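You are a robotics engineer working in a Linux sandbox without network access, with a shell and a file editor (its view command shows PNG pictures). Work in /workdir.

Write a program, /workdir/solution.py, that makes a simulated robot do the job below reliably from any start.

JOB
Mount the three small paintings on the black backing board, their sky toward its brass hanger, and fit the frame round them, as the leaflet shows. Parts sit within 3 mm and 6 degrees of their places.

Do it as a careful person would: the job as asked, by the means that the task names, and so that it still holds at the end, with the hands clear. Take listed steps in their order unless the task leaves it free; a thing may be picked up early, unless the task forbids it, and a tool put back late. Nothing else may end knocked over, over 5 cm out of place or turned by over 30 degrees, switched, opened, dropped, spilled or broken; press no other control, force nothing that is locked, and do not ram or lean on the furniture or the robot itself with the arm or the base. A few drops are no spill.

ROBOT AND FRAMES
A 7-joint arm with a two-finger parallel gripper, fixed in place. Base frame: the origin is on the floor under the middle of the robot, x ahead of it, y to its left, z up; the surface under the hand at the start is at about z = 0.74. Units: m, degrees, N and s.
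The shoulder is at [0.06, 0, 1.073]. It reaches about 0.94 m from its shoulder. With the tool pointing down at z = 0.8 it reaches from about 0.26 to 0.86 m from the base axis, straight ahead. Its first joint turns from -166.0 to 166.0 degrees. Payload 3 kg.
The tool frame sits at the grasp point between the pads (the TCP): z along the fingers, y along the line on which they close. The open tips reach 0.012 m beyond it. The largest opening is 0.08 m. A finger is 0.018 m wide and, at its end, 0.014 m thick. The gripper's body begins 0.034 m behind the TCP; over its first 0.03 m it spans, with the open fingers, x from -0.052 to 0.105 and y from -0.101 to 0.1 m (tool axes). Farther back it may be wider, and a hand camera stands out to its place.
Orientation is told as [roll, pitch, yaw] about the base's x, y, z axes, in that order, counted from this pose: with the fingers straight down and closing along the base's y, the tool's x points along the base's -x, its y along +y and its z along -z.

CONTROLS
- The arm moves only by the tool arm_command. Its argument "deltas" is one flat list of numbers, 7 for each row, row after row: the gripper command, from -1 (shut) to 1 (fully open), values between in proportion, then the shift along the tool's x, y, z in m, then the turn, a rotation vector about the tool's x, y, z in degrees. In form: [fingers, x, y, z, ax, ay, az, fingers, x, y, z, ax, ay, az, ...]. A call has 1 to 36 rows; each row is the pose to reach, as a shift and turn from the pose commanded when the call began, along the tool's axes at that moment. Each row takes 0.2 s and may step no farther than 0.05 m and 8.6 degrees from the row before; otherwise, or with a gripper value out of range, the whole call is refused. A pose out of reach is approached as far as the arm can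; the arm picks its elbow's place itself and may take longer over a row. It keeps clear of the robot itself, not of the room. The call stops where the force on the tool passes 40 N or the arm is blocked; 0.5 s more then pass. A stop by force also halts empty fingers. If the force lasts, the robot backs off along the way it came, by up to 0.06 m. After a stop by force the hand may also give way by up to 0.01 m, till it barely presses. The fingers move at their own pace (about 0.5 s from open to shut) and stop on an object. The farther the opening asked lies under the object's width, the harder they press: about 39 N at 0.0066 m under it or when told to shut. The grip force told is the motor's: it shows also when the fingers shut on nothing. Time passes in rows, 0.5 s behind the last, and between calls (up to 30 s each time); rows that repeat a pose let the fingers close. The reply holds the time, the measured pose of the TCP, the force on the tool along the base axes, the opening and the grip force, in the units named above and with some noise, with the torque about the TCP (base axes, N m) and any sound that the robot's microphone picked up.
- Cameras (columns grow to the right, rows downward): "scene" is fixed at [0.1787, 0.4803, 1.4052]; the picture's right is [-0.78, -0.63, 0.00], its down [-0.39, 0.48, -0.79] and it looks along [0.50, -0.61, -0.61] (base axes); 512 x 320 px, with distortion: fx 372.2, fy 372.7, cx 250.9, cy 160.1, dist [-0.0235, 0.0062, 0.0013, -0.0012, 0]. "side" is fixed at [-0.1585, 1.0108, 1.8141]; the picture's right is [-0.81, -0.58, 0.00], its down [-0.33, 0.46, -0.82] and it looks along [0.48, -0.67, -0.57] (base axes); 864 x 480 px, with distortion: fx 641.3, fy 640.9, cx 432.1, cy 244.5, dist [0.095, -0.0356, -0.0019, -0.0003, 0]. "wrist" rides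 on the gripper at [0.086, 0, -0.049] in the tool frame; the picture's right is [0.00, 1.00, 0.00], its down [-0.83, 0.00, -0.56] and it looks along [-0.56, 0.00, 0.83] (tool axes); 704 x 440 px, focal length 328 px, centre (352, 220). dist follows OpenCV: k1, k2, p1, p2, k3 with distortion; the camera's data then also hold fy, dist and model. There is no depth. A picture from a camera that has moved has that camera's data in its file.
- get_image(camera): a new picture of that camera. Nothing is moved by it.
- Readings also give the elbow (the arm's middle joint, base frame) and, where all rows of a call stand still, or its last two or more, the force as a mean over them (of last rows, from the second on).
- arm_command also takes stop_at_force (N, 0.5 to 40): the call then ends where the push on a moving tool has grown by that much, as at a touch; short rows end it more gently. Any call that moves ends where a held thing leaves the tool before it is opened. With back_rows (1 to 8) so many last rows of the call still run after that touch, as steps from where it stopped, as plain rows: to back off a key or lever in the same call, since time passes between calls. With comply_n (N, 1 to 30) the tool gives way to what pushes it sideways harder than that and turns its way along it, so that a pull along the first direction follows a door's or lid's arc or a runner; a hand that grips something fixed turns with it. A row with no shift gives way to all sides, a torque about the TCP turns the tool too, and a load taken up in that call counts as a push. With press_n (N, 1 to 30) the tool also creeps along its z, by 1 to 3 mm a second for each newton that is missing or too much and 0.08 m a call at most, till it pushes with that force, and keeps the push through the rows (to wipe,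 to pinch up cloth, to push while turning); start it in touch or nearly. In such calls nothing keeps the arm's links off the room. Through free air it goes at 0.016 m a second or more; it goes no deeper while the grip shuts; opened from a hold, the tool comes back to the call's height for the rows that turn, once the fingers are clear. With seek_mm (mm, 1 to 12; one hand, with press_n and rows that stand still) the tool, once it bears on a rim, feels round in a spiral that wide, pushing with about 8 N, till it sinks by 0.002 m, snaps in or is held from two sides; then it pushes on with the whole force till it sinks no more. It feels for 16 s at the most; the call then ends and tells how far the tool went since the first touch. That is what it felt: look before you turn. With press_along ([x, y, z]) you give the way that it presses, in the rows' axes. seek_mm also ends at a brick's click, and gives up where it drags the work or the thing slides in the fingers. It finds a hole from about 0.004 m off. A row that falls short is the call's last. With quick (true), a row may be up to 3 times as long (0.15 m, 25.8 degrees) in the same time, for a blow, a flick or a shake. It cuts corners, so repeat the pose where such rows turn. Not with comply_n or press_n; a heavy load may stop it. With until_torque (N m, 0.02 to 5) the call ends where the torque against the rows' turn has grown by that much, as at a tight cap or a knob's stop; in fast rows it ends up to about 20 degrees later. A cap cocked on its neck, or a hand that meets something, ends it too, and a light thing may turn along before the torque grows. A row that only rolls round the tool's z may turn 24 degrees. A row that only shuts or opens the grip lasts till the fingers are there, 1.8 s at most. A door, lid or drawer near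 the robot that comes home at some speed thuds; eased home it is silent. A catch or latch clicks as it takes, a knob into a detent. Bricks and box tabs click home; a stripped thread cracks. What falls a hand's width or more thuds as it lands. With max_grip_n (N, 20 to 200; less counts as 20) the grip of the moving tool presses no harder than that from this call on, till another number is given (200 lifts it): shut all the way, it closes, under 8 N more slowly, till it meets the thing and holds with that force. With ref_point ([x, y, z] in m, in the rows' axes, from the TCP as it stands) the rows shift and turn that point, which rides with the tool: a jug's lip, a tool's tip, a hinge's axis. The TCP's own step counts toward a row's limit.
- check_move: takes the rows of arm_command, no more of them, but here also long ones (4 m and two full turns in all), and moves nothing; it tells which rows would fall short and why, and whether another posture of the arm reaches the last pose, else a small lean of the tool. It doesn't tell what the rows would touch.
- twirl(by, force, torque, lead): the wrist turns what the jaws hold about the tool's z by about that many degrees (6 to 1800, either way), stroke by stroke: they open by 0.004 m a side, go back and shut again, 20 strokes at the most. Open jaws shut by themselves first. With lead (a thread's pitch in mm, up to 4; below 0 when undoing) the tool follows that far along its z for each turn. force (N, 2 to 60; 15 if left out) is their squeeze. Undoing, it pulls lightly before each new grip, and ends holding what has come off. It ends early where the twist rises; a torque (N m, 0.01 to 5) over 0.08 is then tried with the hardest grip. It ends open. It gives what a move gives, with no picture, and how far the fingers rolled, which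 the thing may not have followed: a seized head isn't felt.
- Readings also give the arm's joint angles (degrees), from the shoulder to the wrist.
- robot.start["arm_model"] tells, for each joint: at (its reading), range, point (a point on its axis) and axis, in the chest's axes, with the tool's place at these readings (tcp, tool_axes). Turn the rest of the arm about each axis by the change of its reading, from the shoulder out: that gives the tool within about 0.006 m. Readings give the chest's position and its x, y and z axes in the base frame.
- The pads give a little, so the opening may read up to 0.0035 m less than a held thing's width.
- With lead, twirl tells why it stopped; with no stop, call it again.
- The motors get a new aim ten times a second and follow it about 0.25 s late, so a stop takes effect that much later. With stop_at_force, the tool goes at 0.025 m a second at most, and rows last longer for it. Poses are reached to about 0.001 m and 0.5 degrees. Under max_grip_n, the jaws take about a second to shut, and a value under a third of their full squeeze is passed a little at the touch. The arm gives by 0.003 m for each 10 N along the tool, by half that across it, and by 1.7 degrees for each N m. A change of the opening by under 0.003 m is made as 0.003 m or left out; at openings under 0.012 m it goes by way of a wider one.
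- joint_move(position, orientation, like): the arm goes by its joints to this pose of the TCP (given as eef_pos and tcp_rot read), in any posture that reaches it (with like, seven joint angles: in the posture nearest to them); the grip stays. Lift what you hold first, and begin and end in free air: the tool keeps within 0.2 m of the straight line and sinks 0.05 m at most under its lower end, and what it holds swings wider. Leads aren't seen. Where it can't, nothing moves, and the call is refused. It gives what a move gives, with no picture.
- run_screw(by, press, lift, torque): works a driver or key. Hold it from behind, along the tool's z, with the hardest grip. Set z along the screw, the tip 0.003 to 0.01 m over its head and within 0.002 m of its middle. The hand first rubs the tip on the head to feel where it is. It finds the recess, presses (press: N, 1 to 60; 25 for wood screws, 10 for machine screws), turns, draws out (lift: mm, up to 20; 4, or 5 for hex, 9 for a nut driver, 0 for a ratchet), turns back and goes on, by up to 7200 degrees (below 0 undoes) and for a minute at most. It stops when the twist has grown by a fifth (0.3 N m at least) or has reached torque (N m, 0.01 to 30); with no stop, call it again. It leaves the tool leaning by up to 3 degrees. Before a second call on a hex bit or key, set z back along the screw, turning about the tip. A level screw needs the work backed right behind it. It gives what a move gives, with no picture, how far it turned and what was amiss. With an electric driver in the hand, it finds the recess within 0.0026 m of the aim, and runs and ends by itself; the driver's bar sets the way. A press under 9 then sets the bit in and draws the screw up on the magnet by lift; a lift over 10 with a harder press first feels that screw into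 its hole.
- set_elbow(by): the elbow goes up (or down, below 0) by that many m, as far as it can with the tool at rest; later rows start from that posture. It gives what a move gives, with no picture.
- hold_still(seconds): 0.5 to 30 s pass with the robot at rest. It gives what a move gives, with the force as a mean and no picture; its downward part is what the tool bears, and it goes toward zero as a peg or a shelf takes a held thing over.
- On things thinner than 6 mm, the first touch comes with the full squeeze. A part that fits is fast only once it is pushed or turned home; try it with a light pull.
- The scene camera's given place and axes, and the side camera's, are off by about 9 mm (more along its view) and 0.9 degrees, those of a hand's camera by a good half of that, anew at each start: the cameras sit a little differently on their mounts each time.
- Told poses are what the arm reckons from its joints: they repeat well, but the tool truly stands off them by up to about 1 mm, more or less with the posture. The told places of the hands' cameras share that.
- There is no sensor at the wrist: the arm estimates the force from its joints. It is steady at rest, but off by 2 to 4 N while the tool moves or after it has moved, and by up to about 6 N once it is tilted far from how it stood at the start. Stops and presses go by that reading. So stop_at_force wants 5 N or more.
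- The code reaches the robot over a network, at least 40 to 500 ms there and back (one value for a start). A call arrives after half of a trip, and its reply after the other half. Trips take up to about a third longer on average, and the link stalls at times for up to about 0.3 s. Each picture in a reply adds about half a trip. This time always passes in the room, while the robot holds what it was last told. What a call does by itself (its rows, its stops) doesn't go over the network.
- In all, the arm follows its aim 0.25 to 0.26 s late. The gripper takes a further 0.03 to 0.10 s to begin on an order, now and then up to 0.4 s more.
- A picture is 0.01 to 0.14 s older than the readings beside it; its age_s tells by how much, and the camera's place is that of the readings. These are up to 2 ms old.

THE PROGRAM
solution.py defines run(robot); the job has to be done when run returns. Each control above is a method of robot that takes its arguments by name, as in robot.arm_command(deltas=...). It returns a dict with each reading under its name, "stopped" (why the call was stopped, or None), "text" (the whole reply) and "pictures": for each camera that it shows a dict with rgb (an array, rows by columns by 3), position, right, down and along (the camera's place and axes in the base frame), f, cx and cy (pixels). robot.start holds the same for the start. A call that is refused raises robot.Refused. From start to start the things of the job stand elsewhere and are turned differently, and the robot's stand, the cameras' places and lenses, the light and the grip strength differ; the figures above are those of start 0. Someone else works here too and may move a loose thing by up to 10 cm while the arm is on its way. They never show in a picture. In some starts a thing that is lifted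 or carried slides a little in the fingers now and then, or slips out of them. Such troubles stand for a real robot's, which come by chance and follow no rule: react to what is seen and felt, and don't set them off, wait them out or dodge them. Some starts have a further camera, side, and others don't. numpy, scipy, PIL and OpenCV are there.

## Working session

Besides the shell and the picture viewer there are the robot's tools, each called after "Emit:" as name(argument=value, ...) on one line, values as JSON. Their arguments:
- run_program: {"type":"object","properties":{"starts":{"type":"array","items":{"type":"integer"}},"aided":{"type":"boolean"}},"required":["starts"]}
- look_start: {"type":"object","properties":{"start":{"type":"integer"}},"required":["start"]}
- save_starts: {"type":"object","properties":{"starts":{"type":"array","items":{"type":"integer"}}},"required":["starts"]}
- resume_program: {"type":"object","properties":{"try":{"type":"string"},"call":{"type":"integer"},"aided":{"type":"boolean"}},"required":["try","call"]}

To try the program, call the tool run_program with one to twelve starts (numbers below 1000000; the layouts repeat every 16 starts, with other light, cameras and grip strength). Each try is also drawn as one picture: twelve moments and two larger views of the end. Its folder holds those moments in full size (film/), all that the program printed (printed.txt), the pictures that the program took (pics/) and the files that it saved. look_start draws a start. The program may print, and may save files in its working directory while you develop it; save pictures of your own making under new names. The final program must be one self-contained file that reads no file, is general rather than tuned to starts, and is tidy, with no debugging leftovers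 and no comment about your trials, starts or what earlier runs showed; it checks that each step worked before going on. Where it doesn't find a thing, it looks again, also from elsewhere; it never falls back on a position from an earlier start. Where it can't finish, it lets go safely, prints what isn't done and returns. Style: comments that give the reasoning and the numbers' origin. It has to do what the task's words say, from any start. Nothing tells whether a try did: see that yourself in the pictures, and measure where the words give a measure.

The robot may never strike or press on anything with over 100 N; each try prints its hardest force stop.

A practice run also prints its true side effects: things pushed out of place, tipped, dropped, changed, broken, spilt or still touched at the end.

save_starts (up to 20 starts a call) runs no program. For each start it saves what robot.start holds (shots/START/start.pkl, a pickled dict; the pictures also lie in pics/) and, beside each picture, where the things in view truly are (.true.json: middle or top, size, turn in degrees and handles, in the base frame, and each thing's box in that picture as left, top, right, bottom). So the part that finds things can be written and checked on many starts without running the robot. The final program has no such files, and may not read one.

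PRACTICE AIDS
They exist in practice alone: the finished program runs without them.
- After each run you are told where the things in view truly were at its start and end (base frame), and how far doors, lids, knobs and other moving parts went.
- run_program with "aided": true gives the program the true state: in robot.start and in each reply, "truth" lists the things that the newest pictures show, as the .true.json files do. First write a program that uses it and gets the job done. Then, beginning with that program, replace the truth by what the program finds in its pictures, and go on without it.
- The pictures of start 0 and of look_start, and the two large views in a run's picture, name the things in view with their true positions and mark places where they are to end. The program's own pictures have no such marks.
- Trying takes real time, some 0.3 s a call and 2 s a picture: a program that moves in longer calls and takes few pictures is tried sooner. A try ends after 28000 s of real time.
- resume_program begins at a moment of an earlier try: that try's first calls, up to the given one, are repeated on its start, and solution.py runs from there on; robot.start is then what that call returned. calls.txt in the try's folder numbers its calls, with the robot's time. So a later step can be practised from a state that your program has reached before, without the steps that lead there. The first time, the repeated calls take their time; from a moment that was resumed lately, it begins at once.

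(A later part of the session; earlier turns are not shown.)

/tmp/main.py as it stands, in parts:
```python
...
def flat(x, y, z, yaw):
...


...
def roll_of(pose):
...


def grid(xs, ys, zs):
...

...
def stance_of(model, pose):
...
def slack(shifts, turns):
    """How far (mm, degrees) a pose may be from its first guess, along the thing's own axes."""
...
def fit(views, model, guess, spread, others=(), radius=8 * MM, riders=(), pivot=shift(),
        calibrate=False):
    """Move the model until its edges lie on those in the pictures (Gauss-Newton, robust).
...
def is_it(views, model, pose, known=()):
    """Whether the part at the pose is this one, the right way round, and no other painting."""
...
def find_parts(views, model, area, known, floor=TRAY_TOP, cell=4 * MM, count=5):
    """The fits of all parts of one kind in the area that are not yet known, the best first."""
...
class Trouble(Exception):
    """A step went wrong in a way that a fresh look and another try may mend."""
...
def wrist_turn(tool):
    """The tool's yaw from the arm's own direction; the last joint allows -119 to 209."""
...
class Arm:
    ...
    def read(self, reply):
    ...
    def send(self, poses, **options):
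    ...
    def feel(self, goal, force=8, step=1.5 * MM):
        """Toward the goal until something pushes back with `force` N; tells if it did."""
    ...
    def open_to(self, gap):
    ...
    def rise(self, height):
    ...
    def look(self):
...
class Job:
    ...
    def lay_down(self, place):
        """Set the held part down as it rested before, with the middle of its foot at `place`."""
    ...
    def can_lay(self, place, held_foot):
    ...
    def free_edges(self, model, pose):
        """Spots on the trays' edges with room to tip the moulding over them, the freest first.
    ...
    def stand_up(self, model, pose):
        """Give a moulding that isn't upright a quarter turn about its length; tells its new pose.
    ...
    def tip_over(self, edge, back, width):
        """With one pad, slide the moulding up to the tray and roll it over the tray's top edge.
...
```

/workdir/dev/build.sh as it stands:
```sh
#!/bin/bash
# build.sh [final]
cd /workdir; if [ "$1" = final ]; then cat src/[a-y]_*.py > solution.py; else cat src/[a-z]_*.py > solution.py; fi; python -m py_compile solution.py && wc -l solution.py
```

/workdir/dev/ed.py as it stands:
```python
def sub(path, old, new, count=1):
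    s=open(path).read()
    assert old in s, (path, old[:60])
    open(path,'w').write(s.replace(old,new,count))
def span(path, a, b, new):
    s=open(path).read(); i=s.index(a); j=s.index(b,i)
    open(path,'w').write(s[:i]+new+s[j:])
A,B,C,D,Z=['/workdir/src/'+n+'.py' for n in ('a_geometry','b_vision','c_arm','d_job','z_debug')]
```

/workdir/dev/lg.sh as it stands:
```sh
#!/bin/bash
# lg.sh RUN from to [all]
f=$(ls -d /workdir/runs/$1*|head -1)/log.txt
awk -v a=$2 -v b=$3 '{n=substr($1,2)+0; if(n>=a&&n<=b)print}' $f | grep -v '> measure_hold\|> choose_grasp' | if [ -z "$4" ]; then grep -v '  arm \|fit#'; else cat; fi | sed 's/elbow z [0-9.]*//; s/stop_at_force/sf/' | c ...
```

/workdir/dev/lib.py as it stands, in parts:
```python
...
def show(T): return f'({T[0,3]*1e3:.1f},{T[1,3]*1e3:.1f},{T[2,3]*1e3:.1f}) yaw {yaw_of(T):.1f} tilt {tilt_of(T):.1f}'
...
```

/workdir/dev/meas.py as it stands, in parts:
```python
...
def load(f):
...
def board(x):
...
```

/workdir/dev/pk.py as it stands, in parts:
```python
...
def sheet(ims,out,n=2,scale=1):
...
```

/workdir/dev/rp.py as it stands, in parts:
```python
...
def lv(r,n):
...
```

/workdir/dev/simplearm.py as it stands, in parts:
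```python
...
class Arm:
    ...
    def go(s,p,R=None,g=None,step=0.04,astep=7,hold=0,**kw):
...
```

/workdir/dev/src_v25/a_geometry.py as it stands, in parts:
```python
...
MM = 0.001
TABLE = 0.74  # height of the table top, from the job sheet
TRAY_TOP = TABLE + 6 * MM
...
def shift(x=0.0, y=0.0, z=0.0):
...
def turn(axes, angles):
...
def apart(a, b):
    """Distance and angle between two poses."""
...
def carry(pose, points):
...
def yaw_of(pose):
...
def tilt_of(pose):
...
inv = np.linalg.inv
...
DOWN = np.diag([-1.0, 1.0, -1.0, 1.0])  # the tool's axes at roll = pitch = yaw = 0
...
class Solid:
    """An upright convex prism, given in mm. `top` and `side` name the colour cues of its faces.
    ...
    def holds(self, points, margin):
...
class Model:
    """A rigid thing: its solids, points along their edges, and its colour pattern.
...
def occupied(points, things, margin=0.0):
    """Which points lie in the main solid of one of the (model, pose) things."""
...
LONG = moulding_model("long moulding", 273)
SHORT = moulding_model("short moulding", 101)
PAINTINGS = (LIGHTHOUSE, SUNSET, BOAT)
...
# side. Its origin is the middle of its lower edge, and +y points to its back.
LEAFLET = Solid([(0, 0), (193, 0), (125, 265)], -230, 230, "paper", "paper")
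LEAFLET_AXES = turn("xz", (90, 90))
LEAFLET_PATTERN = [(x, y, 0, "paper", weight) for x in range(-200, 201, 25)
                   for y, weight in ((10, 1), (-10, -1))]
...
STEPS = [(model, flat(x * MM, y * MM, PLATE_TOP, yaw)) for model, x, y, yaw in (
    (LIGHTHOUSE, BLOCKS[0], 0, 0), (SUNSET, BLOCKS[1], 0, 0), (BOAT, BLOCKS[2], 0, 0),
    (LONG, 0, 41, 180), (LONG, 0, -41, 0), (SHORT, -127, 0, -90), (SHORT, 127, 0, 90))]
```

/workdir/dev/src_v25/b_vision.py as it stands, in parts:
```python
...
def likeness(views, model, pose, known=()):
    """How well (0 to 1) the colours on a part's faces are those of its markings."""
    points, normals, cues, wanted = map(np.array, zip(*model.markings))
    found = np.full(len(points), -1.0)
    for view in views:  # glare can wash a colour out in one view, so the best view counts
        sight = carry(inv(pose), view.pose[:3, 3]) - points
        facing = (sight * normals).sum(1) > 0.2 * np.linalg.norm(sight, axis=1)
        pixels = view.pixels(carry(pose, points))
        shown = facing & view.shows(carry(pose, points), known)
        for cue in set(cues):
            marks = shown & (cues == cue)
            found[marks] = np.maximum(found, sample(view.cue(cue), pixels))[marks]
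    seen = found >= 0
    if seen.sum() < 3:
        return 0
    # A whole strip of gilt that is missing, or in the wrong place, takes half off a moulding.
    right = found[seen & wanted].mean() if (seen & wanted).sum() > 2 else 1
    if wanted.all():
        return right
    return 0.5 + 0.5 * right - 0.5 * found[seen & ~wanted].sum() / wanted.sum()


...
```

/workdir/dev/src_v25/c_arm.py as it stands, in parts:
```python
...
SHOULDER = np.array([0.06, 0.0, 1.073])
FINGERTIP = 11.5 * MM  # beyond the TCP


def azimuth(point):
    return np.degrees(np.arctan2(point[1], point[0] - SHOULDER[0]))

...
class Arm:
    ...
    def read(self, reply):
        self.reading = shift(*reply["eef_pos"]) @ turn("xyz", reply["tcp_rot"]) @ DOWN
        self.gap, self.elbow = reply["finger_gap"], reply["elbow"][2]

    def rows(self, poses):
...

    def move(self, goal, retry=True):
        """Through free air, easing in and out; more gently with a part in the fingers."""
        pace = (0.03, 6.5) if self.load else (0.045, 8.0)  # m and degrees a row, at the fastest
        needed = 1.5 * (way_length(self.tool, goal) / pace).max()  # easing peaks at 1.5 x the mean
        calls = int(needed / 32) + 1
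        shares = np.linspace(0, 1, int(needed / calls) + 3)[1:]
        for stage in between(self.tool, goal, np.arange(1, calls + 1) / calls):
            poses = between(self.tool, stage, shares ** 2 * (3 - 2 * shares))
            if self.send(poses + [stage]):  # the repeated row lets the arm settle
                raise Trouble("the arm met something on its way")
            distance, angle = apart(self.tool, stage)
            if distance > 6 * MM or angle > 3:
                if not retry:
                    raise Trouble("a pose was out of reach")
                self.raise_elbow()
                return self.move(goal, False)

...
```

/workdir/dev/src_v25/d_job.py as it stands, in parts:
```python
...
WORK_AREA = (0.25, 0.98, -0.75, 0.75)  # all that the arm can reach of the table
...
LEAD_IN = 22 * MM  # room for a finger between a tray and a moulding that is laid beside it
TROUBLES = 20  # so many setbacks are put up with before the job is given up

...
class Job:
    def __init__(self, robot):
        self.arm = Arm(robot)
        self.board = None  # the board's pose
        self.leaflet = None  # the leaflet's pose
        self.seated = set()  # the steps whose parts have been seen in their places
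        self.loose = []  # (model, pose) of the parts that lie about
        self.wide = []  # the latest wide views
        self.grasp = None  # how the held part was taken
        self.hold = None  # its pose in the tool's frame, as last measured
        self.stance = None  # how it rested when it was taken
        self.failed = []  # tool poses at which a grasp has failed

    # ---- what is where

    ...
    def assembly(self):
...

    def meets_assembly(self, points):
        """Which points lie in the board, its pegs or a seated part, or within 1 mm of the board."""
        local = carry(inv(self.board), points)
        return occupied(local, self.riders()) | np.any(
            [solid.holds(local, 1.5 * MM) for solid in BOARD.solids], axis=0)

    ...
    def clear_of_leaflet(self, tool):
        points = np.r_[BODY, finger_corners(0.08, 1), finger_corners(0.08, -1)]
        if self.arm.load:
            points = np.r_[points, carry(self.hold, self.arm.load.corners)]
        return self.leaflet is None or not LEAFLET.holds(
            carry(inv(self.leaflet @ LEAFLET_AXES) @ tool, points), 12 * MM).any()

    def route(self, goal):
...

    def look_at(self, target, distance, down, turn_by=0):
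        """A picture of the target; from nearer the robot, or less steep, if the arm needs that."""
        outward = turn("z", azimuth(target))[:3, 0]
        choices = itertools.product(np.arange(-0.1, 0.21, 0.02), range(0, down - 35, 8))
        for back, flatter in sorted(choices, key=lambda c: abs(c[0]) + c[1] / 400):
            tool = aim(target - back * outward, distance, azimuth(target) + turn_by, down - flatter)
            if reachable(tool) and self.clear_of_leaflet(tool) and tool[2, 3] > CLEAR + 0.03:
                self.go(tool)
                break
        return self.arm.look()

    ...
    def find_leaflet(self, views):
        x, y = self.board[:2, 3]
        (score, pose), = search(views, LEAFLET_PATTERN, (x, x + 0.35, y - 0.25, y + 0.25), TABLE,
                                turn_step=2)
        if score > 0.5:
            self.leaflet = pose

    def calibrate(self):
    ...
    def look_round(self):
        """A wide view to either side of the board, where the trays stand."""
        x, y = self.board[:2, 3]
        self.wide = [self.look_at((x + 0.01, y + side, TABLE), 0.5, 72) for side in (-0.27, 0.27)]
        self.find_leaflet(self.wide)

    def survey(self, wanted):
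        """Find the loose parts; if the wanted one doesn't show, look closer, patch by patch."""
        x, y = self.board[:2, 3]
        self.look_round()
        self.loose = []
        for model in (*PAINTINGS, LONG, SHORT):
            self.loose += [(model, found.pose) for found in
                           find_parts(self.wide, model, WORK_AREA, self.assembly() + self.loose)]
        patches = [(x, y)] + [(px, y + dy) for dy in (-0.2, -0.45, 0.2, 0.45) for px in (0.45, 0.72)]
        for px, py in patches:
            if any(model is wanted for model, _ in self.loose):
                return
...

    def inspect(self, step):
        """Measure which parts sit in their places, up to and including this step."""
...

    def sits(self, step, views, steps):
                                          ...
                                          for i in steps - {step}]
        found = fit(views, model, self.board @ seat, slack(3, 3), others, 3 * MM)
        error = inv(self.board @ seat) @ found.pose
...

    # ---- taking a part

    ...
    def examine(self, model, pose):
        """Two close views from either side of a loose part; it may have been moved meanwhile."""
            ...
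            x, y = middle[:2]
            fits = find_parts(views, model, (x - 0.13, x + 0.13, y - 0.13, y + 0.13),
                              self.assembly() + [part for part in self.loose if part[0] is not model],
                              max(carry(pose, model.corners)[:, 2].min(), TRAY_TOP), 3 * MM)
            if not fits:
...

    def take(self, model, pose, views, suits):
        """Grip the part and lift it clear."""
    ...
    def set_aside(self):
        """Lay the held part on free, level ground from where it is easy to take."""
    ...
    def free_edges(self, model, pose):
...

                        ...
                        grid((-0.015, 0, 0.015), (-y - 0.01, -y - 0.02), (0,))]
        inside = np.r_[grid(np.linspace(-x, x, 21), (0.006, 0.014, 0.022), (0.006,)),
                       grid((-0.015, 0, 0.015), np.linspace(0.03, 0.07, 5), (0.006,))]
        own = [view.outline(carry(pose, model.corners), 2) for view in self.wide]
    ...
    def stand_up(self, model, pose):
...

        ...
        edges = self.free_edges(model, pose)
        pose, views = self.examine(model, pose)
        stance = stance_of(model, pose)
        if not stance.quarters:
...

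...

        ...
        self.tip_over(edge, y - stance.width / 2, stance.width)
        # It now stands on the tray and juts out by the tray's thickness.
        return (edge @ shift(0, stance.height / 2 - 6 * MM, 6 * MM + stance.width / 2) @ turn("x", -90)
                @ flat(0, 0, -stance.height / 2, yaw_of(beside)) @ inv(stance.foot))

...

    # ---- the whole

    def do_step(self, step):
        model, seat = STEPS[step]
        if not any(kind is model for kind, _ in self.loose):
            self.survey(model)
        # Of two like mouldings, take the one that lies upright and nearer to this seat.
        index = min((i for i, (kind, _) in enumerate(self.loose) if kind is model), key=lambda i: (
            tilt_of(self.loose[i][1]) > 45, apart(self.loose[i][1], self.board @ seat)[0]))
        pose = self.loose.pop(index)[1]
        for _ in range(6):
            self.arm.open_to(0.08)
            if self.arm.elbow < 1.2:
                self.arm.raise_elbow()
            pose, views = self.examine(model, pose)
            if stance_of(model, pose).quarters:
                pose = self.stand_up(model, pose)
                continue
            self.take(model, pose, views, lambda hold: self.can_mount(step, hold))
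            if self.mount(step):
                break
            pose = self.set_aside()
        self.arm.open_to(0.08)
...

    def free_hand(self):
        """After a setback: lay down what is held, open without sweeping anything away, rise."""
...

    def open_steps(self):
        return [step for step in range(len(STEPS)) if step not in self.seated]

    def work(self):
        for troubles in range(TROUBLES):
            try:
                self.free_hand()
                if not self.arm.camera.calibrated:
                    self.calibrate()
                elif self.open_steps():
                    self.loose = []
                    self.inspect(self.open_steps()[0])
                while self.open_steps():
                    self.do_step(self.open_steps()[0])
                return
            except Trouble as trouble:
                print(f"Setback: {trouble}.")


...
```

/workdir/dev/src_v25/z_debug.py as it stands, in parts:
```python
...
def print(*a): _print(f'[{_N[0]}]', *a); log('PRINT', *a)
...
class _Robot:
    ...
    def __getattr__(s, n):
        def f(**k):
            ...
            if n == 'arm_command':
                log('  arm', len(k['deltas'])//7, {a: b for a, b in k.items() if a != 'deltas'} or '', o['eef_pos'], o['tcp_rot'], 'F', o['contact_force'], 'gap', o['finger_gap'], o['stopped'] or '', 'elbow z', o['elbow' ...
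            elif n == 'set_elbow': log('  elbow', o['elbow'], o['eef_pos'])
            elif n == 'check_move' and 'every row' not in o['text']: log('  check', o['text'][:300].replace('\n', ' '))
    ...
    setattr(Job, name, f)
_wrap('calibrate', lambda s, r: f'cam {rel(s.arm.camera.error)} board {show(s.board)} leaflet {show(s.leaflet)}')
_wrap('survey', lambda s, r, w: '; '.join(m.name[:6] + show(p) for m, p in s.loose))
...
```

View /tmp/a.png

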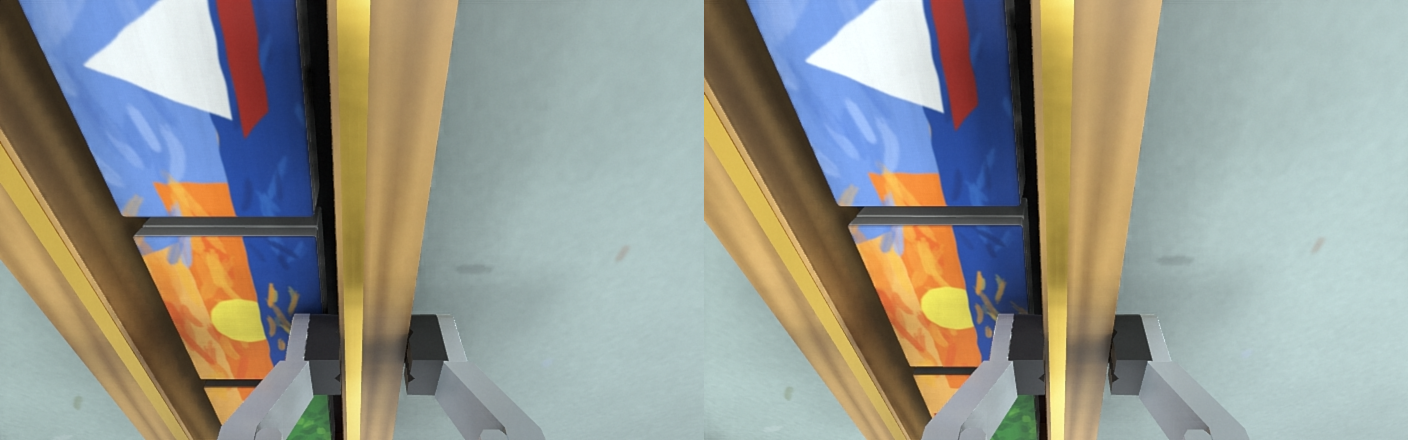

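```bash
cd /workdir
export PYTHONPATH=$PYTHONPATH:dev && python - <<'EOF'
from ed import *
# leaflet as a model
sub(A,'''LEAFLET = Solid([(0, 0), (193, 0), (125, 265)], -230, 230, "paper", "paper")
LEAFLET_AXES = turn("xz", (90, 90))
''','''LEAFLET = Model("leaflet", [Solid([(0, 0), (193, 0), (125, 265)], -230, 230, "paper", "paper")], [])
LEAFLET_AXES = turn("xz", (90, 90))  # the prism lies on its side
''')
sub(B,'''    right = found[seen & wanted].mean() if (seen & wanted).sum() > 2 else 1
    if wanted.all():
        return right
''','''    right = found[seen & wanted].mean() if (seen & wanted).sum() > 2 else 1
    if wanted.all():  # a painting: half of it at least has to show
        return right * min(1, 2 * seen.mean())
''')
sub(C,'''FINGERTIP = 11.5 * MM  # beyond the TCP
''','''FINGERTIP = 11.5 * MM  # beyond the TCP
# A place in free air, and the joint angles that reach it with the elbow straight up.
REST = shift(0.45, 0, 1.03) @ DOWN
REST_JOINTS = [0, -23, 0, 149, 0, 54, 0]
''')
sub(C,'''reply["finger_gap"], reply["elbow"][2]
''','''reply["finger_gap"], reply["joint angles"]
''')
sub(C,'self.gap, self.elbow =','self.gap, self.joints =')
sub(C,'''    def move(self, goal, retry=True):
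''','''    def unwind(self):
        """Go by the joints to the rest posture. The hand swings wide, so it has to be in the open."""
        try:
            self.read(self.robot.joint_move(position=REST[:3, 3].tolist(), orientation=[0, 0, 0],
                                            like=REST_JOINTS))
        except self.robot.Refused:
            return  # nothing has moved, and the arm can work on as it is
        self.command = self.reading

    def move(self, goal, retry=True):
''')
sub(D,'''        self.leaflet = None  # the leaflet's pose
''','''        self.leaflet = []  # (model, pose) of the leaflet, once it has been seen
''')
sub(D,'''        self.failed = []  # tool poses at which a grasp has failed
''','''        self.failed = []  # tool poses at which a grasp has failed
        self.setbacks = 0
''')
sub(D,'''    def meets_assembly(self, points):
''','''    def open_steps(self):
        return [step for step in range(len(STEPS)) if step not in self.seated]

    def unlocated(self, model):
        """How many parts of this kind are neither seated nor known to lie somewhere."""
        return (sum(STEPS[step][0] is model for step in self.open_steps())
                - sum(kind is model for kind, _ in self.loose))

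    def in_the_way(self, step, model, pose):
        """Whether a loose part lies in this step's seat, or in the fingers' room beside it."""
        part, seat = STEPS[step]
        points = carry(inv(self.board @ seat) @ pose, model.points)[:, :2]
        return (np.abs(points) < (part.length / 2 + 5 * MM, part.width / 2 + 25 * MM)).all(1).any()

    def meets_assembly(self, points):
''')
sub(D,'''    def open_steps(self):
        return [step for step in range(len(STEPS)) if step not in self.seated]

    def work(self):''','''    def work(self):''')
sub(D,'''        return self.leaflet is None or not LEAFLET.holds(
            carry(inv(self.leaflet @ LEAFLET_AXES) @ tool, points), 12 * MM).any()
''','''        return not occupied(carry(tool, points), self.leaflet, 12 * MM).any()
''')
sub(D,'''            self.leaflet = pose
''','''            self.leaflet = [(LEAFLET, pose @ LEAFLET_AXES)]
''')
sub(D,'''    def look_at(self, target''','''    def ease_posture(self):
        """Turning the wrist to and fro winds up the shoulder; in the end that cuts the reach."""
        if abs(self.arm.joints[2]) > 45:
            try:
                self.go(REST)
            finally:
                self.arm.unwind()

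    def look_at(self, target''')
sub(D,'''        """A wide view to either side of the board, where the trays stand."""
        x, y = self.board[:2, 3]
        self.wide = [self.look_at((x + 0.01, y + side, TABLE), 0.5, 72) for side in (-0.27, 0.27)]
''','''        """A wide view to either side of the board, where the trays stand; others after a setback."""
        x, y = self.board[:2, 3]
        down, turn_by = ((72, 0), (66, 15), (76, -15))[self.setbacks % 3]
        self.wide = [self.look_at((x + 0.01, y + side, TABLE), 0.5, down, turn_by)
                     for side in (-0.27, 0.27)]
''')
span(D,'    def survey(self, wanted):','    def inspect(self, step):','''    def add_loose(self, views, model, area, floor=TRAY_TOP, cell=4 * MM):
        """Note the parts of this kind that the views show, but no more than are missing."""
        if self.unlocated(model):
            known = self.assembly() + self.leaflet + self.loose
            fits = find_parts(views, model, area, known, floor, cell)
            self.loose += [(model, found.pose) for found in fits[:self.unlocated(model)]]

    def survey(self, wanted):
        """Find the loose parts; if a wanted one doesn't show, look closer, patch by patch."""
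        x, y = self.board[:2, 3]
        self.look_round()
        self.loose = []
        for model in (*PAINTINGS, LONG, SHORT):
            self.add_loose(self.wide, model, WORK_AREA)
        patches = [(x, y)] + [(px, y + dy) for dy in (-0.2, -0.45, 0.2, 0.45) for px in (0.45, 0.72)]
        for px, py in patches:
            if not self.unlocated(wanted):
                return
            views = [self.look_at((px, py + side, TABLE), 0.3, down)
                     for side, down in ((-0.05, 60), (0.05, 76))]
            area = (px - 0.2, px + 0.2, py - 0.2, py + 0.2)
            for floor in TRAY_TOP + np.array([0, 14, 28]) * MM:  # it may lie on other parts
                self.add_loose(views, wanted, area, floor, 3 * MM)
        if not any(model is wanted for model, _ in self.loose):
            raise Trouble(f"no loose {wanted.name} was found")

''')
span(D,'        found = fit(views, model, self.board @ seat, slack(3, 3), others, 3 * MM)','    # ---- taking a part','''        found = fit(views, model, self.board @ seat, slack(1.5, 2), others, 3 * MM)
        error = inv(self.board @ seat) @ found.pose
        # Down on its block or pegs, a part has only 1.2 mm and 3 degrees of play, well within what
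        # the job allows. If it isn't down, one end at least stands 7 mm too high. The limits lie
        # between, since at the board's ends this measure can be 2.5 mm off along the line of sight.
        raised = (carry(error, model.corners) - model.corners)[:, 2].max()
        return (found.share > 0.55 and raised < 4.5 * MM and np.hypot(*error[:2, 3]) < 4 * MM
                and abs(yaw_of(error)) < 6 and is_it(views, model, found.pose, others))

''')
sub(D,'''            fits = find_parts(views, model, (x - 0.13, x + 0.13, y - 0.13, y + 0.13),
                              self.assembly() + [part for part in self.loose if part[0] is not model],
''','''            others = [part for part in self.loose if part[0] is not model]
            fits = find_parts(views, model, (x - 0.13, x + 0.13, y - 0.13, y + 0.13),
                              self.assembly() + self.leaflet + others,
''')
span(D,'    def do_step(self, step):','            pose, views = self.examine(model, pose)\n            if stance_of','''    def do_step(self, step):
        model, seat = STEPS[step]
        if self.unlocated(model):
            self.survey(model)

        def rank(index):
            """What lies in the way goes first; else a part that is upright and near its seat."""
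            kind, pose = self.loose[index]
            return (not self.in_the_way(step, kind, pose), kind is not model, tilt_of(pose) > 45,
                    apart(pose, self.board @ seat)[0])

        kind, pose = self.loose.pop(min(range(len(self.loose)), key=rank))
        if kind is not model:
            self.take(kind, *self.examine(kind, pose), lambda hold: False)
            self.set_aside()
            raise Trouble(f"a {kind.name} lay in the way of the {model.name}")
        for _ in range(6):
            self.arm.open_to(0.08)
            self.ease_posture()
''')
sub(D,'''        for troubles in range(TROUBLES):
            try:
                self.free_hand()
''','''        while self.setbacks < SETBACKS:
            try:
                self.free_hand()
                self.ease_posture()
''')
sub(D,'''                print(f"Setback: {trouble}.")
''','''                self.setbacks += 1
                print(f"Setback: {trouble}.")
''')
sub(D,'TROUBLES = 20  # so many setbacks are put up with','SETBACKS = 20  # so many are put up with')
sub(Z,"leaflet {show(s.leaflet)}","leaflet {[show(p) for _, p in s.leaflet]}")
sub(Z,"'elbow z', o['elbow'][2],","'elbow z', o['elbow'][2], 'j3', round(o['joint angles'][2]),")
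sub(Z,"elif n == 'set_elbow': log('  elbow',","elif n in ('set_elbow', 'joint_move'): log('  ' + n,")
EOF
grep -n "leaflet\b" src/d_job.py | head -30; grep -n "def occupied" -A5 src/a_geometry.py; cat dev/lib.py | head -30
```

```text
4:CLEAR = TABLE + 0.05  # nothing on the table but the leaflet stands higher than 37 mm
71:        self.leaflet = []  # (model, pose) of the leaflet, once it has been seen
112:    def clear_of_leaflet(self, tool):
116:        return not occupied(carry(tool, points), self.leaflet, 12 * MM).any()
121:        Where the leaflet or the arm's reach forbids the straight way, the tool turns nearer to
129:            if all(self.clear_of_leaflet(pose) and reachable(pose, 0.3)
160:            if reachable(tool) and self.clear_of_leaflet(tool) and tool[2, 3] > CLEAR + 0.03:
212:    def find_leaflet(self, views):
217:            self.leaflet = [(LEAFLET, pose @ LEAFLET_AXES)]
227:        self.find_leaflet(views)
245:        self.find_leaflet(self.wide)
250:            known = self.assembly() + self.leaflet + self.loose
328:                    and self.clear_of_leaflet(tool)):
366:                              self.assembly() + self.leaflet + others,
442:        return reachable(tool) and reachable(shift(z=0.05) @ tool) and self.clear_of_leaflet(tool)
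151:def occupied(points, things, margin=0.0):
152-    """Which points lie in the main solid of one of the (model, pose) things."""
153-    return np.any([model.solids[0].holds(carry(inv(pose), points), margin)
154-                   for model, pose in things], axis=0)
155-
156-
import sys,glob,pickle,json,time,types,numpy as np,cv2
sys.path.insert(0,'/workdir/dev')
from pk import pic,sheet,STARTS
src=''.join(open(f).read() for f in sorted(glob.glob('/workdir/src/[a-y]_*.py')))
open('/tmp/main.py','w').write(src)
sys.path.insert(0,'/tmp')
import importlib, main as S
from main import *
def newcam(s):
    p=pic(f'/workdir/runs/006_start{s}/first.pkl')
    tool=np.eye(4); al=np.array([-0.5605,0,0.8281]); M=shift(0.086,0,-0.049); M[:3,:3]=np.c_[[0,1,0],np.cross(al,[0,1,0]),al]
    c=Camera(p,pose_of_picture(p)@inv(M)); c.balance(p); return c
def view(c,f,gap=0.08):
    p=pic(f); v=View(c,p,gap); v.raw=p['rgb']; return v
def draw(v,things,scale=2,im=None,dots=True,others=()):
    im=cv2.resize(v.raw,None,fx=scale,fy=scale,interpolation=cv2.INTER_CUBIC) if im is None else im
    for m,T in things:
        P,px,n,met=find_edges(v,m,T,list(things)+list(others),0.6*MM)
        if not len(P): continue
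        uv=v.pixels(carry(T,P)); miss=((uv-px)*n).sum(1)
        for a,k,e in zip(uv,met,miss):
            cv2.circle(im,tuple(int(x) for x in ((a+.5)*scale-.5)*16),20,(0,255,0) if k and abs(e)<1 else (255,0,255),-1,cv2.LINE_AA,4)
    return im
def show(T): return f'({T[0,3]*1e3:.1f},{T[1,3]*1e3:.1f},{T[2,3]*1e3:.1f}) yaw {yaw_of(T):.1f} tilt {tilt_of(T):.1f}'
CAL=pickle.load(open('/workdir/dev/cal.pkl','rb'))
def calcam(s):
    c=newcam(s); c.error=CAL[s]; return c
def truth(s,prefix=('part','cal','survey')):
    d=json.load(open(f'/workdir/runs/006_start{s}/data.json')); out={}
    for t in d['truth']:
```

```bash
cd /workdir && export PYTHONPATH=$PYTHONPATH:dev && python - <<'EOF'
from ed import *
sub(D,'''            try:
                self.go(REST)
            finally:
                self.arm.unwind()
''','''            self.go(REST)
            self.arm.unwind()
''')
EOF
python - <<'EOF'
import pickle,numpy as np
d=pickle.load(open('/workdir/runs/025_start60/v565.pkl','rb'))
open('/workdir/dev/cam60.py','w').write(f"CAM_ERR=np.array({d['error'].tolist()})\nCAM_TABLE=np.array({d['table'].tolist()},np.float32)\n")
EOF
cat > dev/tiptest.py <<'EOF'
def _tip(self, edge, back, width):
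    arm, gap = self.arm, width + 12 * MM
    flip = min((0, 180), key=lambda yaw: abs(wrist_turn(edge @ turn("z", yaw) @ DOWN) - 45))
    def pad_at(y, z): return edge @ flat(0, y + gap / 2, z + FINGERTIP, flip) @ DOWN
    start = pad_at(back - 6 * MM, 10 * MM)
    self.go(shift(z=0.04) @ start)
    arm.open_to(gap)
    arm.feel(start, step=3 * MM)
    arm.feel(pad_at(1.5 * MM - width, 10 * MM), 12, 3 * MM)
    arm.look()
    angles = np.radians(np.linspace(12, 106, 20))
    radii = width + np.linspace(0.3, 1.2, 20) * MM
    ahead = np.interp(angles, (0, 1.2), (1.5 * MM, 4.5 * MM))
    P = [pad_at(y, z) for y, z in zip(ahead - radii * np.cos(angles), 6 * MM + radii * np.sin(angles))]
    for k in range(0, 20, 2):
        arm.send(P[k:k+2], stop_at_force=14); arm.look()
    arm.rise(0.04); arm.look()
Job.tip_over = _tip
def _test(robot):
    job = Job(robot); c = job.arm.camera; c.error, c.table, c.calibrated = CAM_ERR, CAM_TABLE, True
    job.board = flat(0.6394, -0.0949, TABLE, -88.1); job.seated = {0, 1, 2, 3}
    job.arm.look()
    tray_edge = flat(0.5296, 0.2054, TABLE, -92.5)
    job.tip_over(tray_edge, -0.0215 - 0.026, 0.026)
_run = _test
EOF
dev/build.sh && cat dev/cam60.py dev/tiptest.py >> solution.py; W=150 dev/lg.sh 025_start60 562 565 all | grep 'tray\|long'; grep -n "^56[2-6] " runs/025_start60/calls.txt
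```

```text
1551 solution.py
562:562 1263.9 s arm_command
563:563 1264.3 s get_image
564:564 1267.3 s arm_command
565:565 1267.7 s get_image
566:566 1272.0 s arm_command
```

Emit:
resume_program(try="025_start60", call=565)

```text
start 60: the program ran to its end; ended at 1305 s after 28 calls; force stops 1, the hardest at 40 N; side effects: none; picture: runs/027_start60/film.png
truly, at the start (base frame, m): backing board middle [0.66, -0.08, 0.749], turned -90.0 degrees; lighthouse painting middle [0.599, -0.35, 0.754], turned -173.0 degrees; sunset painting middle [0.768, 0.239, 0.754], turned -99.0 degrees; sailing boat painting middle [0.652, 0.277, 0.754], turned 118.0 degrees; long frame moulding middle [0.673, 0.133, 0.759], turned -3.0 degrees; long frame moulding middle [0.682, -0.291, 0.759], turned -5.0 degrees; short frame moulding middle [0.727, -0.405, 0.759], turned -5.0 degrees; short frame moulding middle [0.57, 0.279, 0.759], turned 82.0 degrees
truly, at the end (base frame, m): backing board middle [0.651, -0.095, 0.749], turned -88.0 degrees; lighthouse painting middle [0.638, -0.02, 0.757], turned -88.0 degrees; sunset painting middle [0.641, -0.095, 0.757], turned -88.0 degrees; sailing boat painting middle [0.643, -0.171, 0.757], turned -88.0 degrees; long frame moulding middle [0.522, 0.206, 0.75], turned 88.0 degrees; long frame moulding middle [0.681, -0.095, 0.762], turned 92.0 degrees; short frame moulding middle [0.73, -0.406, 0.759], turned -5.0 degrees; short frame moulding middle [0.577, 0.279, 0.759], turned 82.0 degrees; painting parts board middle [0.688, 0.198, 0.749], turned -92.0 degrees
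[28] time 1304 cpu 1
```

```bash
cd /workdir && export PYTHONPATH=$PYTHONPATH:dev && ls runs/027_start60/*.pkl | xargs -n1 basename | tr '\n' ' '; W=120 dev/lg.sh 027_start60 0 99 all | grep arm; python - <<'EOF'
from rp import *
ims=[]
for n in range(6,29,2):
    v=lv('027_start60',n); ims.append(v.raw[150:440,200:520])
sheet(ims,'/tmp/a.png',6,1.0)
EOF
```

```text
fits.pkl v001.pkl v006.pkl v008.pkl v010.pkl v012.pkl v014.pkl v016.pkl v018.pkl v020.pkl v022.pkl v024.pkl v026.pkl v028.pkl [2 t1272]   arm 15  [0.4956, 0.2069, 0.8017] [-0.2, 0.0, 87.6] F [-2.8, -2.1, -1.8] gap 0.0802   j3 56 
[3 t1274]   arm 2  [0.4956, 0.207, 0.8018] [-0.2, 0.0, 87.6] F [-2.7, -2.2, -1.7] gap 0.0384   j3 56 
[4 t1278]   arm 14 {'sf': 8} [0.496, 0.207, 0.762] [-0.2, 0.0, 87.6] F [-1.8, -2.1, -0.9] gap 0.0384   j3 50 
[5 t1281]   arm 10 {'sf': 12} [0.5245, 0.2055, 0.7617] [-0.1, 0.0, 87.6] F [-2.2, -1.5, -0.5] gap 0.0388   j3 50 
[7 t1283]   arm 2 {'sf': 14} [0.5258, 0.2055, 0.7642] [-0.2, 0.0, 87.6] F [-2.4, -1.8, -1.1] gap 0.0388   j3 50 
[9 t1285]   arm 2 {'sf': 14} [0.5278, 0.2048, 0.7692] [-0.1, 0.0, 87.6] F [-2.9, -1.8, -1.9] gap 0.0388   j3 50 
[11 t1287]   arm 2 {'sf': 14} [0.5301, 0.2044, 0.7736] [0.3, 0.1, 87.7] F [-2.3, -1.9, -1.8] gap 0.0388   j3 51 
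[13 t1289]   arm 2 {'sf': 14} [0.5342, 0.205, 0.7773] [0.3, 0.1, 87.7] F [-2.9, -1.6, -2.2] gap 0.0388   j3 52 
[15 t1291]   arm 2 {'sf': 14} [0.5383, 0.204, 0.78] [0.3, 0.1, 87.7] F [-2.7, -2.4, -2.0] gap 0.0388   j3 52 
[17 t1293]   arm 2 {'sf': 14} [0.543, 0.2045, 0.7823] [0.3, 0.1, 87.7] F [-2.6, -2.1, -1.8] gap 0.0384   j3 52 
[19 t1295]   arm 2 {'sf': 14} [0.5467, 0.2043, 0.7838] [0.3, 0.1, 87.7] F [-3.1, -2.0, -0.3] gap 0.0384   j3 52 
[21 t1297]   arm 2 {'sf': 14} [0.5522, 0.204, 0.7853] [0.3, 0.1, 87.7] F [-4.1, -3.6, 3.6] gap 0.0388   j3 52 
[23 t1299]   arm 2 {'sf': 14} [0.5565, 0.2037, 0.7858] [0.0, 0.0, 87.4] F [-3.3, -4.0, 4.2] gap 0.0384   j3 52 
[25 t1301]   arm 2 {'sf': 14} [0.5618, 0.2038, 0.7852] [0.0, 0.0, 87.4] F [-1.9, -4.1, 5.9] gap 0.0384   j3 52 
[27 t1304]   arm 4  [0.5601, 0.2039, 0.8226] [-0.1, 0.1, 87.4] F [-2.0, -1.8, -0.9] gap 0.0384   j3 57 
```

View /tmp/a.png

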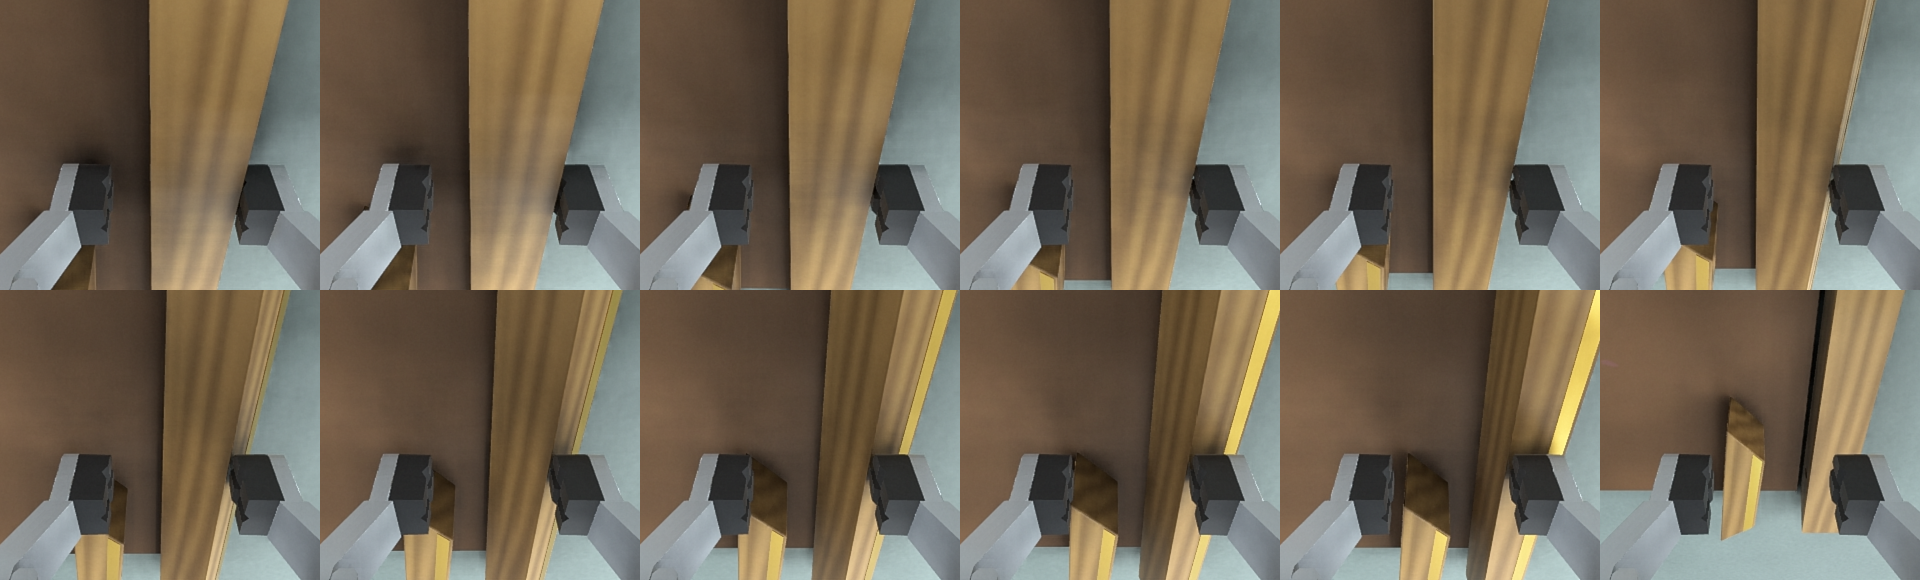

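```bash
cd /workdir && export PYTHONPATH=$PYTHONPATH:dev && python - <<'EOF'
from rp import *
E=flat(0.5296, 0.2054, TABLE, -92.5)
pose=flat(0.5296,0.2067,0.75,87.5)@turn('x',-90)
tr=None
for n in range(6,29,2):
    v=lv('027_start60',n)
    best=None
    for dr in (0,6,12,-20,-45,-70) :
        piv=inv(pose)@E@shift(0,0.002,0.006)
        g=pose@piv@turn('x',-dr)@inv(piv)
        f=fit([v],LONG,g,slack((1,3,3),(6,1,1)),(),4*MM)
        f=fit([v],LONG,f.pose,slack((1,3,3),(6,1,1)),(),2*MM)
        if best is None or f.hits*f.share>best.hits*best.share: best=f
    pose=best.pose; L=inv(E)@pose
    c=carry(L,np.array([[0,-.01,0],[0,.01,0],[0,.01,.026],[0,-.01,.026]]))[:,1:]*1e3
    pad=carry(inv(E)@v.tool,np.array([[0,s*.0192,.0115] for s in(-1,1)])); pad=pad[pad[:,1].argmin()][1:]*1e3
    print(n,f'{best.share:.2f} roll {roll_of(pose):.0f} yaw {yaw_of(pose):.1f}','corners',np.round(c,1).tolist(),'pad',np.round(pad,1))
EOF
```

```text
6 0.94 roll -81 yaw 87.5 corners [[1.4, 17.9], [-1.8, -1.8], [-27.5, 2.3], [-24.3, 22.0]] pad [-24.4  10.6]
8 0.98 roll -69 yaw 87.5 corners [[3.4, 16.7], [-3.7, -2.0], [-28.0, 7.3], [-20.9, 26.0]] pad [-22.7  12.7]
10 0.99 roll -82 yaw 87.5 corners [[5.2, 20.6], [2.5, 0.8], [-23.3, 4.3], [-20.6, 24.1]] pad [-21.   17.7]
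12 1.00 roll -80 yaw 87.6 corners [[7.4, 21.3], [4.1, 1.6], [-21.6, 6.0], [-18.2, 25.7]] pad [-18.5  22.3]
14 1.00 roll -78 yaw 87.6 corners [[10.3, 21.4], [6.3, 1.8], [-19.1, 7.0], [-15.1, 26.6]] pad [-14.8  26. ]
16 0.79 roll -62 yaw 87.6 corners [[13.1, 19.2], [3.8, 1.5], [-19.2, 13.6], [-9.9, 31.3]] pad [-10.8  28.6]
18 0.96 roll -51 yaw 87.6 corners [[15.6, 16.7], [3.0, 1.2], [-17.2, 17.6], [-4.6, 33.1]] pad [-5.8 31. ]
20 0.97 roll -43 yaw 87.6 corners [[15.9, 14.5], [1.2, 1.0], [-16.4, 20.1], [-1.7, 33.7]] pad [-2.4 32.8]
22 0.83 roll -36 yaw 87.6 corners [[17.4, 13.1], [1.2, 1.5], [-14.0, 22.6], [2.3, 34.3]] pad [ 3.3 34.1]
24 0.75 roll -27 yaw 87.6 corners [[18.0, 9.2], [0.3, -0.0], [-11.7, 23.0], [6.0, 32.3]] pad [ 8.  34.5]
26 0.93 roll -10 yaw 87.5 corners [[18.5, 8.6], [-1.1, 5.1], [-5.7, 30.7], [14.0, 34.2]] pad [12.8 34.1]
28 0.91 roll -90 yaw 87.8 corners [[4.5, 20.9], [4.5, 0.9], [-21.5, 0.9], [-21.5, 20.9]] pad [11.4 71.1]
```

```bash
cd /workdir && export PYTHONPATH=$PYTHONPATH:dev && python - <<'EOF'
from ed import *
span(D,'        angles = np.radians(np.linspace(12, 106, 20))','    # ---- the whole','''        angles = np.radians(np.linspace(12, 100, 19))
        radii = width + np.linspace(0.3, 1.2, 19) * MM
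        ahead = np.interp(angles, (0, 1.2), (1.5 * MM, 4.5 * MM))
        path = list(zip(ahead - radii * np.cos(angles), 6 * MM + radii * np.sin(angles)))
        # It may still jut out so far that it would rock back. So the fingertip, 2 mm too low and
        # thus bearing down with some 6 N, draws it further onto the tray.
        path += [(y * MM, width + 4 * MM) for y in range(12, 25, 3)]
        arm.send([pad_at(y, z) for y, z in path], stop_at_force=18)
        arm.rise(0.04)

''')
sub(D,'''        # It now stands on the tray and juts out by the tray's thickness.
        return (edge @ shift(0, stance.height / 2 - 6 * MM, 6 * MM + stance.width / 2) @ turn("x", -90)
''','''        # It now stands on the tray, just inside the edge.
        return (edge @ shift(0, stance.height / 2 + 6 * MM, 6 * MM + stance.width / 2) @ turn("x", -90)
''')
sub(D,'''(0.006, 0.014, 0.022), (0.006,)),
                       grid((-0.015, 0, 0.015), np.linspace(0.03, 0.07, 5), (0.006,))]''','''(0.006, 0.018, 0.03), (0.006,)),
                       grid((-0.015, 0, 0.015), np.linspace(0.04, 0.08, 5), (0.006,))]''')
EOF
cat > dev/tiptest.py <<'EOF'
_so = stance_of
def _test(robot):
    global stance_of
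    job = Job(robot); c = job.arm.camera; c.error, c.table, c.calibrated = CAM_ERR, CAM_TABLE, True
    job.board = flat(0.6394, -0.0949, TABLE, -88.1); job.seated = {0, 1, 2, 3}
    job.arm.look()
    job.tip_over(flat(0.5296, 0.2054, TABLE, -92.5), -0.0215 - 0.026, 0.026)
    pose = flat(0.545, 0.2054, TRAY_TOP, 87.5)
    for k in range(7):
        job.arm.open_to(0.08); job.ease_posture()
        pose, views = job.examine(LONG, pose)
        print('result', show(pose), round(roll_of(pose)))
        if _so(LONG, pose).quarters:
            pose = job.stand_up(LONG, pose); continue
        # lay it on its side again, alternating sides
        job.look_round(); edges = job.free_edges(LONG, pose); pose, views = job.examine(LONG, pose)
        st = _so(LONG, pose); beside = flat(0, -LEAD_IN - st.width / 2, 0, 180 * (k // 2 % 2))
        ok = lambda hold: [(t, s) for t, s in edges if job.can_lay(t @ s @ beside, hold @ st.foot)]
        job.take(LONG, pose, views, ok); tray, spot = ok(job.hold)[0]
        pose = job.lay_down(tray @ spot @ beside)
        job.tip_over(tray @ spot, -LEAD_IN - st.width, st.width)
        pose = tray @ spot @ flat(0, 0.02, 0.006, 0)
_run = _test
EOF
dev/build.sh && cat dev/cam60.py dev/tiptest.py >> solution.py
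```

```text
1554 solution.py
```

Emit:
resume_program(try="025_start60", call=565)

```text
start 60: the program ran to its end; ended at 1533 s after 105 calls; force stops 0; side effects: none; picture: runs/028_start60/film.png
truly, at the start (base frame, m): backing board middle [0.66, -0.08, 0.749], turned -90.0 degrees; lighthouse painting middle [0.599, -0.35, 0.754], turned -173.0 degrees; sunset painting middle [0.768, 0.239, 0.754], turned -99.0 degrees; sailing boat painting middle [0.652, 0.277, 0.754], turned 118.0 degrees; long frame moulding middle [0.673, 0.133, 0.759], turned -3.0 degrees; long frame moulding middle [0.682, -0.291, 0.759], turned -5.0 degrees; short frame moulding middle [0.727, -0.405, 0.759], turned -5.0 degrees; short frame moulding middle [0.57, 0.279, 0.759], turned 82.0 degrees
truly, at the end (base frame, m): backing board middle [0.651, -0.095, 0.749], turned -88.0 degrees; lighthouse painting middle [0.638, -0.02, 0.757], turned -88.0 degrees; sunset painting middle [0.641, -0.095, 0.757], turned -88.0 degrees; sailing boat painting middle [0.643, -0.171, 0.757], turned -88.0 degrees; long frame moulding middle [0.551, -0.345, 0.759], turned 87.0 degrees; long frame moulding middle [0.681, -0.095, 0.762], turned 92.0 degrees; short frame moulding middle [0.738, -0.406, 0.759], turned -5.0 degrees; short frame moulding middle [0.579, 0.279, 0.759], turned 82.0 degrees; moulding parts board middle [0.692, -0.358, 0.749], turned -95.0 degrees
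[14] result (542.1,206.1,746.1) y87.8 t0.6 1
[50] result (540.5,-343.5,755.8) y-94.8 t88.8 -89
[89] result (551.5,-344.3,745.8) y86.6 t0.3 0
[105] Traceback (most recent call last):
  File "solution.py", line 1552, in run
    try: _run(_Robot(robot))
         ~~~~^^^^^^^^^^^^^^^
  File "solution.py", line 1575, in _test
    job.take(LONG, pose, views, ok); tray, spot = ok(job.hold)[0]
    ~~~~~~~~^^^^^^^^^^^^^^^^^^^^^^^
  File "solution.py", line 1537, in f
    log('>', name, *[x.name if isinstance(x, Model) else x for x in a if isinstance(x, (int, Model))]); r = g(s, *a)
                                                                                                            ~^^^^^^^
  File "solution.py", line 1198, in take
    self.lift()
    ~~~~~~~~~^^
  File "solution.py", line 1204, in lift
    self.arm.rise(max(CLEAR - carry(self.arm.tool, points)[:, 2].min(), 2 * MM))
    ~~~~~~~~~~~~~^^^^^^^^^^^^^^^^^^^^^^^^^^^^^^^^^^^^^^^^^^^^^^^^^^^^^^^^^^^^^^^
  File "solution.py", line 793, in rise
    self.move(shift(z=height) @ self.tool)
    ~~~~~~~~~^^^^^^^^^^^^^^^^^^^^^^^^^^^^^
  File "solution.py", line 773, in move
    if self.send(poses + [stage]):  # the repeated row lets the arm settle
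       ~~~~~~~~~^^^^^^^^^^^^^^^^^
  File "solution.py", line 739, in send
    raise Trouble(f"the {name} slipped out of the fingers")
<run_path>.Trouble: the long moulding slipped out of the fingers

[105] time 1533 cpu 7
```

```bash
cd /workdir && cat > dev/tiptest.py <<'EOF'
def _test(robot):
    job = Job(robot); c = job.arm.camera; c.error, c.table, c.calibrated = CAM_ERR, CAM_TABLE, True
    job.board = flat(0.6394, -0.0949, TABLE, -88.1); job.seated = {0, 1, 2, 3}
    job.arm.look()
    for M, pose in ((LONG, flat(0.508, 0.2067, 0.75, 87.5) @ turn('x', -90)), (SHORT, flat(0.57, 0.279, TRAY_TOP, 82))):
      flips = 0
      for k in range(9 if M is LONG else 8):
        try:
            job.arm.open_to(0.08); job.ease_posture()
            pose, views = job.examine(M, pose)
            print('result', M.name, show(pose), round(roll_of(pose)))
            if stance_of(M, pose).quarters:
                pose = job.stand_up(M, pose); continue
            flips += 1
            job.look_round(); edges = job.free_edges(M, pose); pose, views = job.examine(M, pose)
            st = stance_of(M, pose); beside = flat(0, -LEAD_IN - st.width / 2, 0, 180 * (flips % 2))
            ok = lambda hold: [(t, s) for t, s in edges if job.can_lay(t @ s @ beside, hold @ st.foot)]
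            job.take(M, pose, views, ok); tray, spot = ok(job.hold)[0]
            pose = job.lay_down(tray @ spot @ beside)
            job.tip_over(tray @ spot, -LEAD_IN - st.width, st.width)
            pose = tray @ spot @ flat(0, 0.02, 0.006, 0)
        except Trouble as t:
            print(t); job.free_hand(); job.survey(M)
            pose = min([p for m, p in job.loose if m is M], key=lambda p: apart(p, job.arm.tool)[0]); job.loose = []
_run = _test
EOF
dev/build.sh && cat dev/cam60.py dev/tiptest.py >> solution.py
```

```text
1554 solution.py
```

Emit:
resume_program(try="025_start60", call=565)

```text
start 60: the program ran to its end; ended at 2731 s after 618 calls; force stops 0; side effects: none; picture: runs/029_start60/film.png
truly, at the start (base frame, m): backing board middle [0.66, -0.08, 0.749], turned -90.0 degrees; lighthouse painting middle [0.599, -0.35, 0.754], turned -173.0 degrees; sunset painting middle [0.768, 0.239, 0.754], turned -99.0 degrees; sailing boat painting middle [0.652, 0.277, 0.754], turned 118.0 degrees; long frame moulding middle [0.673, 0.133, 0.759], turned -3.0 degrees; long frame moulding middle [0.682, -0.291, 0.759], turned -5.0 degrees; short frame moulding middle [0.727, -0.405, 0.759], turned -5.0 degrees; short frame moulding middle [0.57, 0.279, 0.759], turned 82.0 degrees
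truly, at the end (base frame, m): backing board middle [0.651, -0.095, 0.749], turned -88.0 degrees; lighthouse painting middle [0.638, -0.02, 0.757], turned -88.0 degrees; sunset painting middle [0.641, -0.095, 0.757], turned -88.0 degrees; sailing boat painting middle [0.643, -0.171, 0.757], turned -88.0 degrees; long frame moulding middle [0.522, -0.387, 0.756], turned 106.0 degrees; long frame moulding middle [0.681, -0.095, 0.762], turned 92.0 degrees; short frame moulding middle [0.757, -0.408, 0.759], turned -4.0 degrees; short frame moulding middle [0.688, 0.261, 0.759], turned 177.0 degrees; painting parts board middle [0.684, 0.169, 0.749], turned -92.0 degrees; triptych leaflet middle [0.954, -0.051, 0.873], turned -88.0 degrees
[8] result long moulding (507.4,206.8,749.9) y87.6 t89.9 -90
[46] result long moulding (546.1,-345.1,745.9) y83.9 t0.3 0
[80] result long moulding (546.0,-345.8,756.1) y85.6 t89.4 89
[119] result long moulding (558.4,-346.6,745.5) y-94.8 t0.2 0
[153] result long moulding (550.5,-346.2,755.6) y-94.4 t88.6 -89
[192] result long moulding (564.4,-348.1,746.1) y86.5 t0.2 0
[226] result long moulding (557.8,-349.2,756.3) y86.5 t89.5 90
[265] result long moulding (567.3,-369.9,745.4) y-93.5 t0.5 0
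[299] result long moulding (563.3,-390.1,755.3) y-95.4 t88.8 -89
[318] the long moulding slipped out of the fingers
[328] result short moulding (569.3,280.2,745.2) y82.1 t0.4 0
[362] result short moulding (536.6,208.0,755.1) y87.4 t89.4 89
[400] result short moulding (688.3,290.2,745.8) y177.3 t0.3 0
[434] result short moulding (685.8,268.3,755.9) y-3.1 t89.6 -90
[472] result short moulding (686.4,281.9,772.0) y177.6 t179.4 -179
[510] result short moulding (686.2,268.6,755.3) y177.7 t89.2 89
[548] result short moulding (687.1,276.8,745.6) y177.6 t0.5 0
[584] result short moulding (687.5,280.8,755.5) y-3.4 t90.1 90
[618] time 2731 cpu 87
```

```bash
cd /workdir
dev/build.sh
```

```text
1554 solution.py
```

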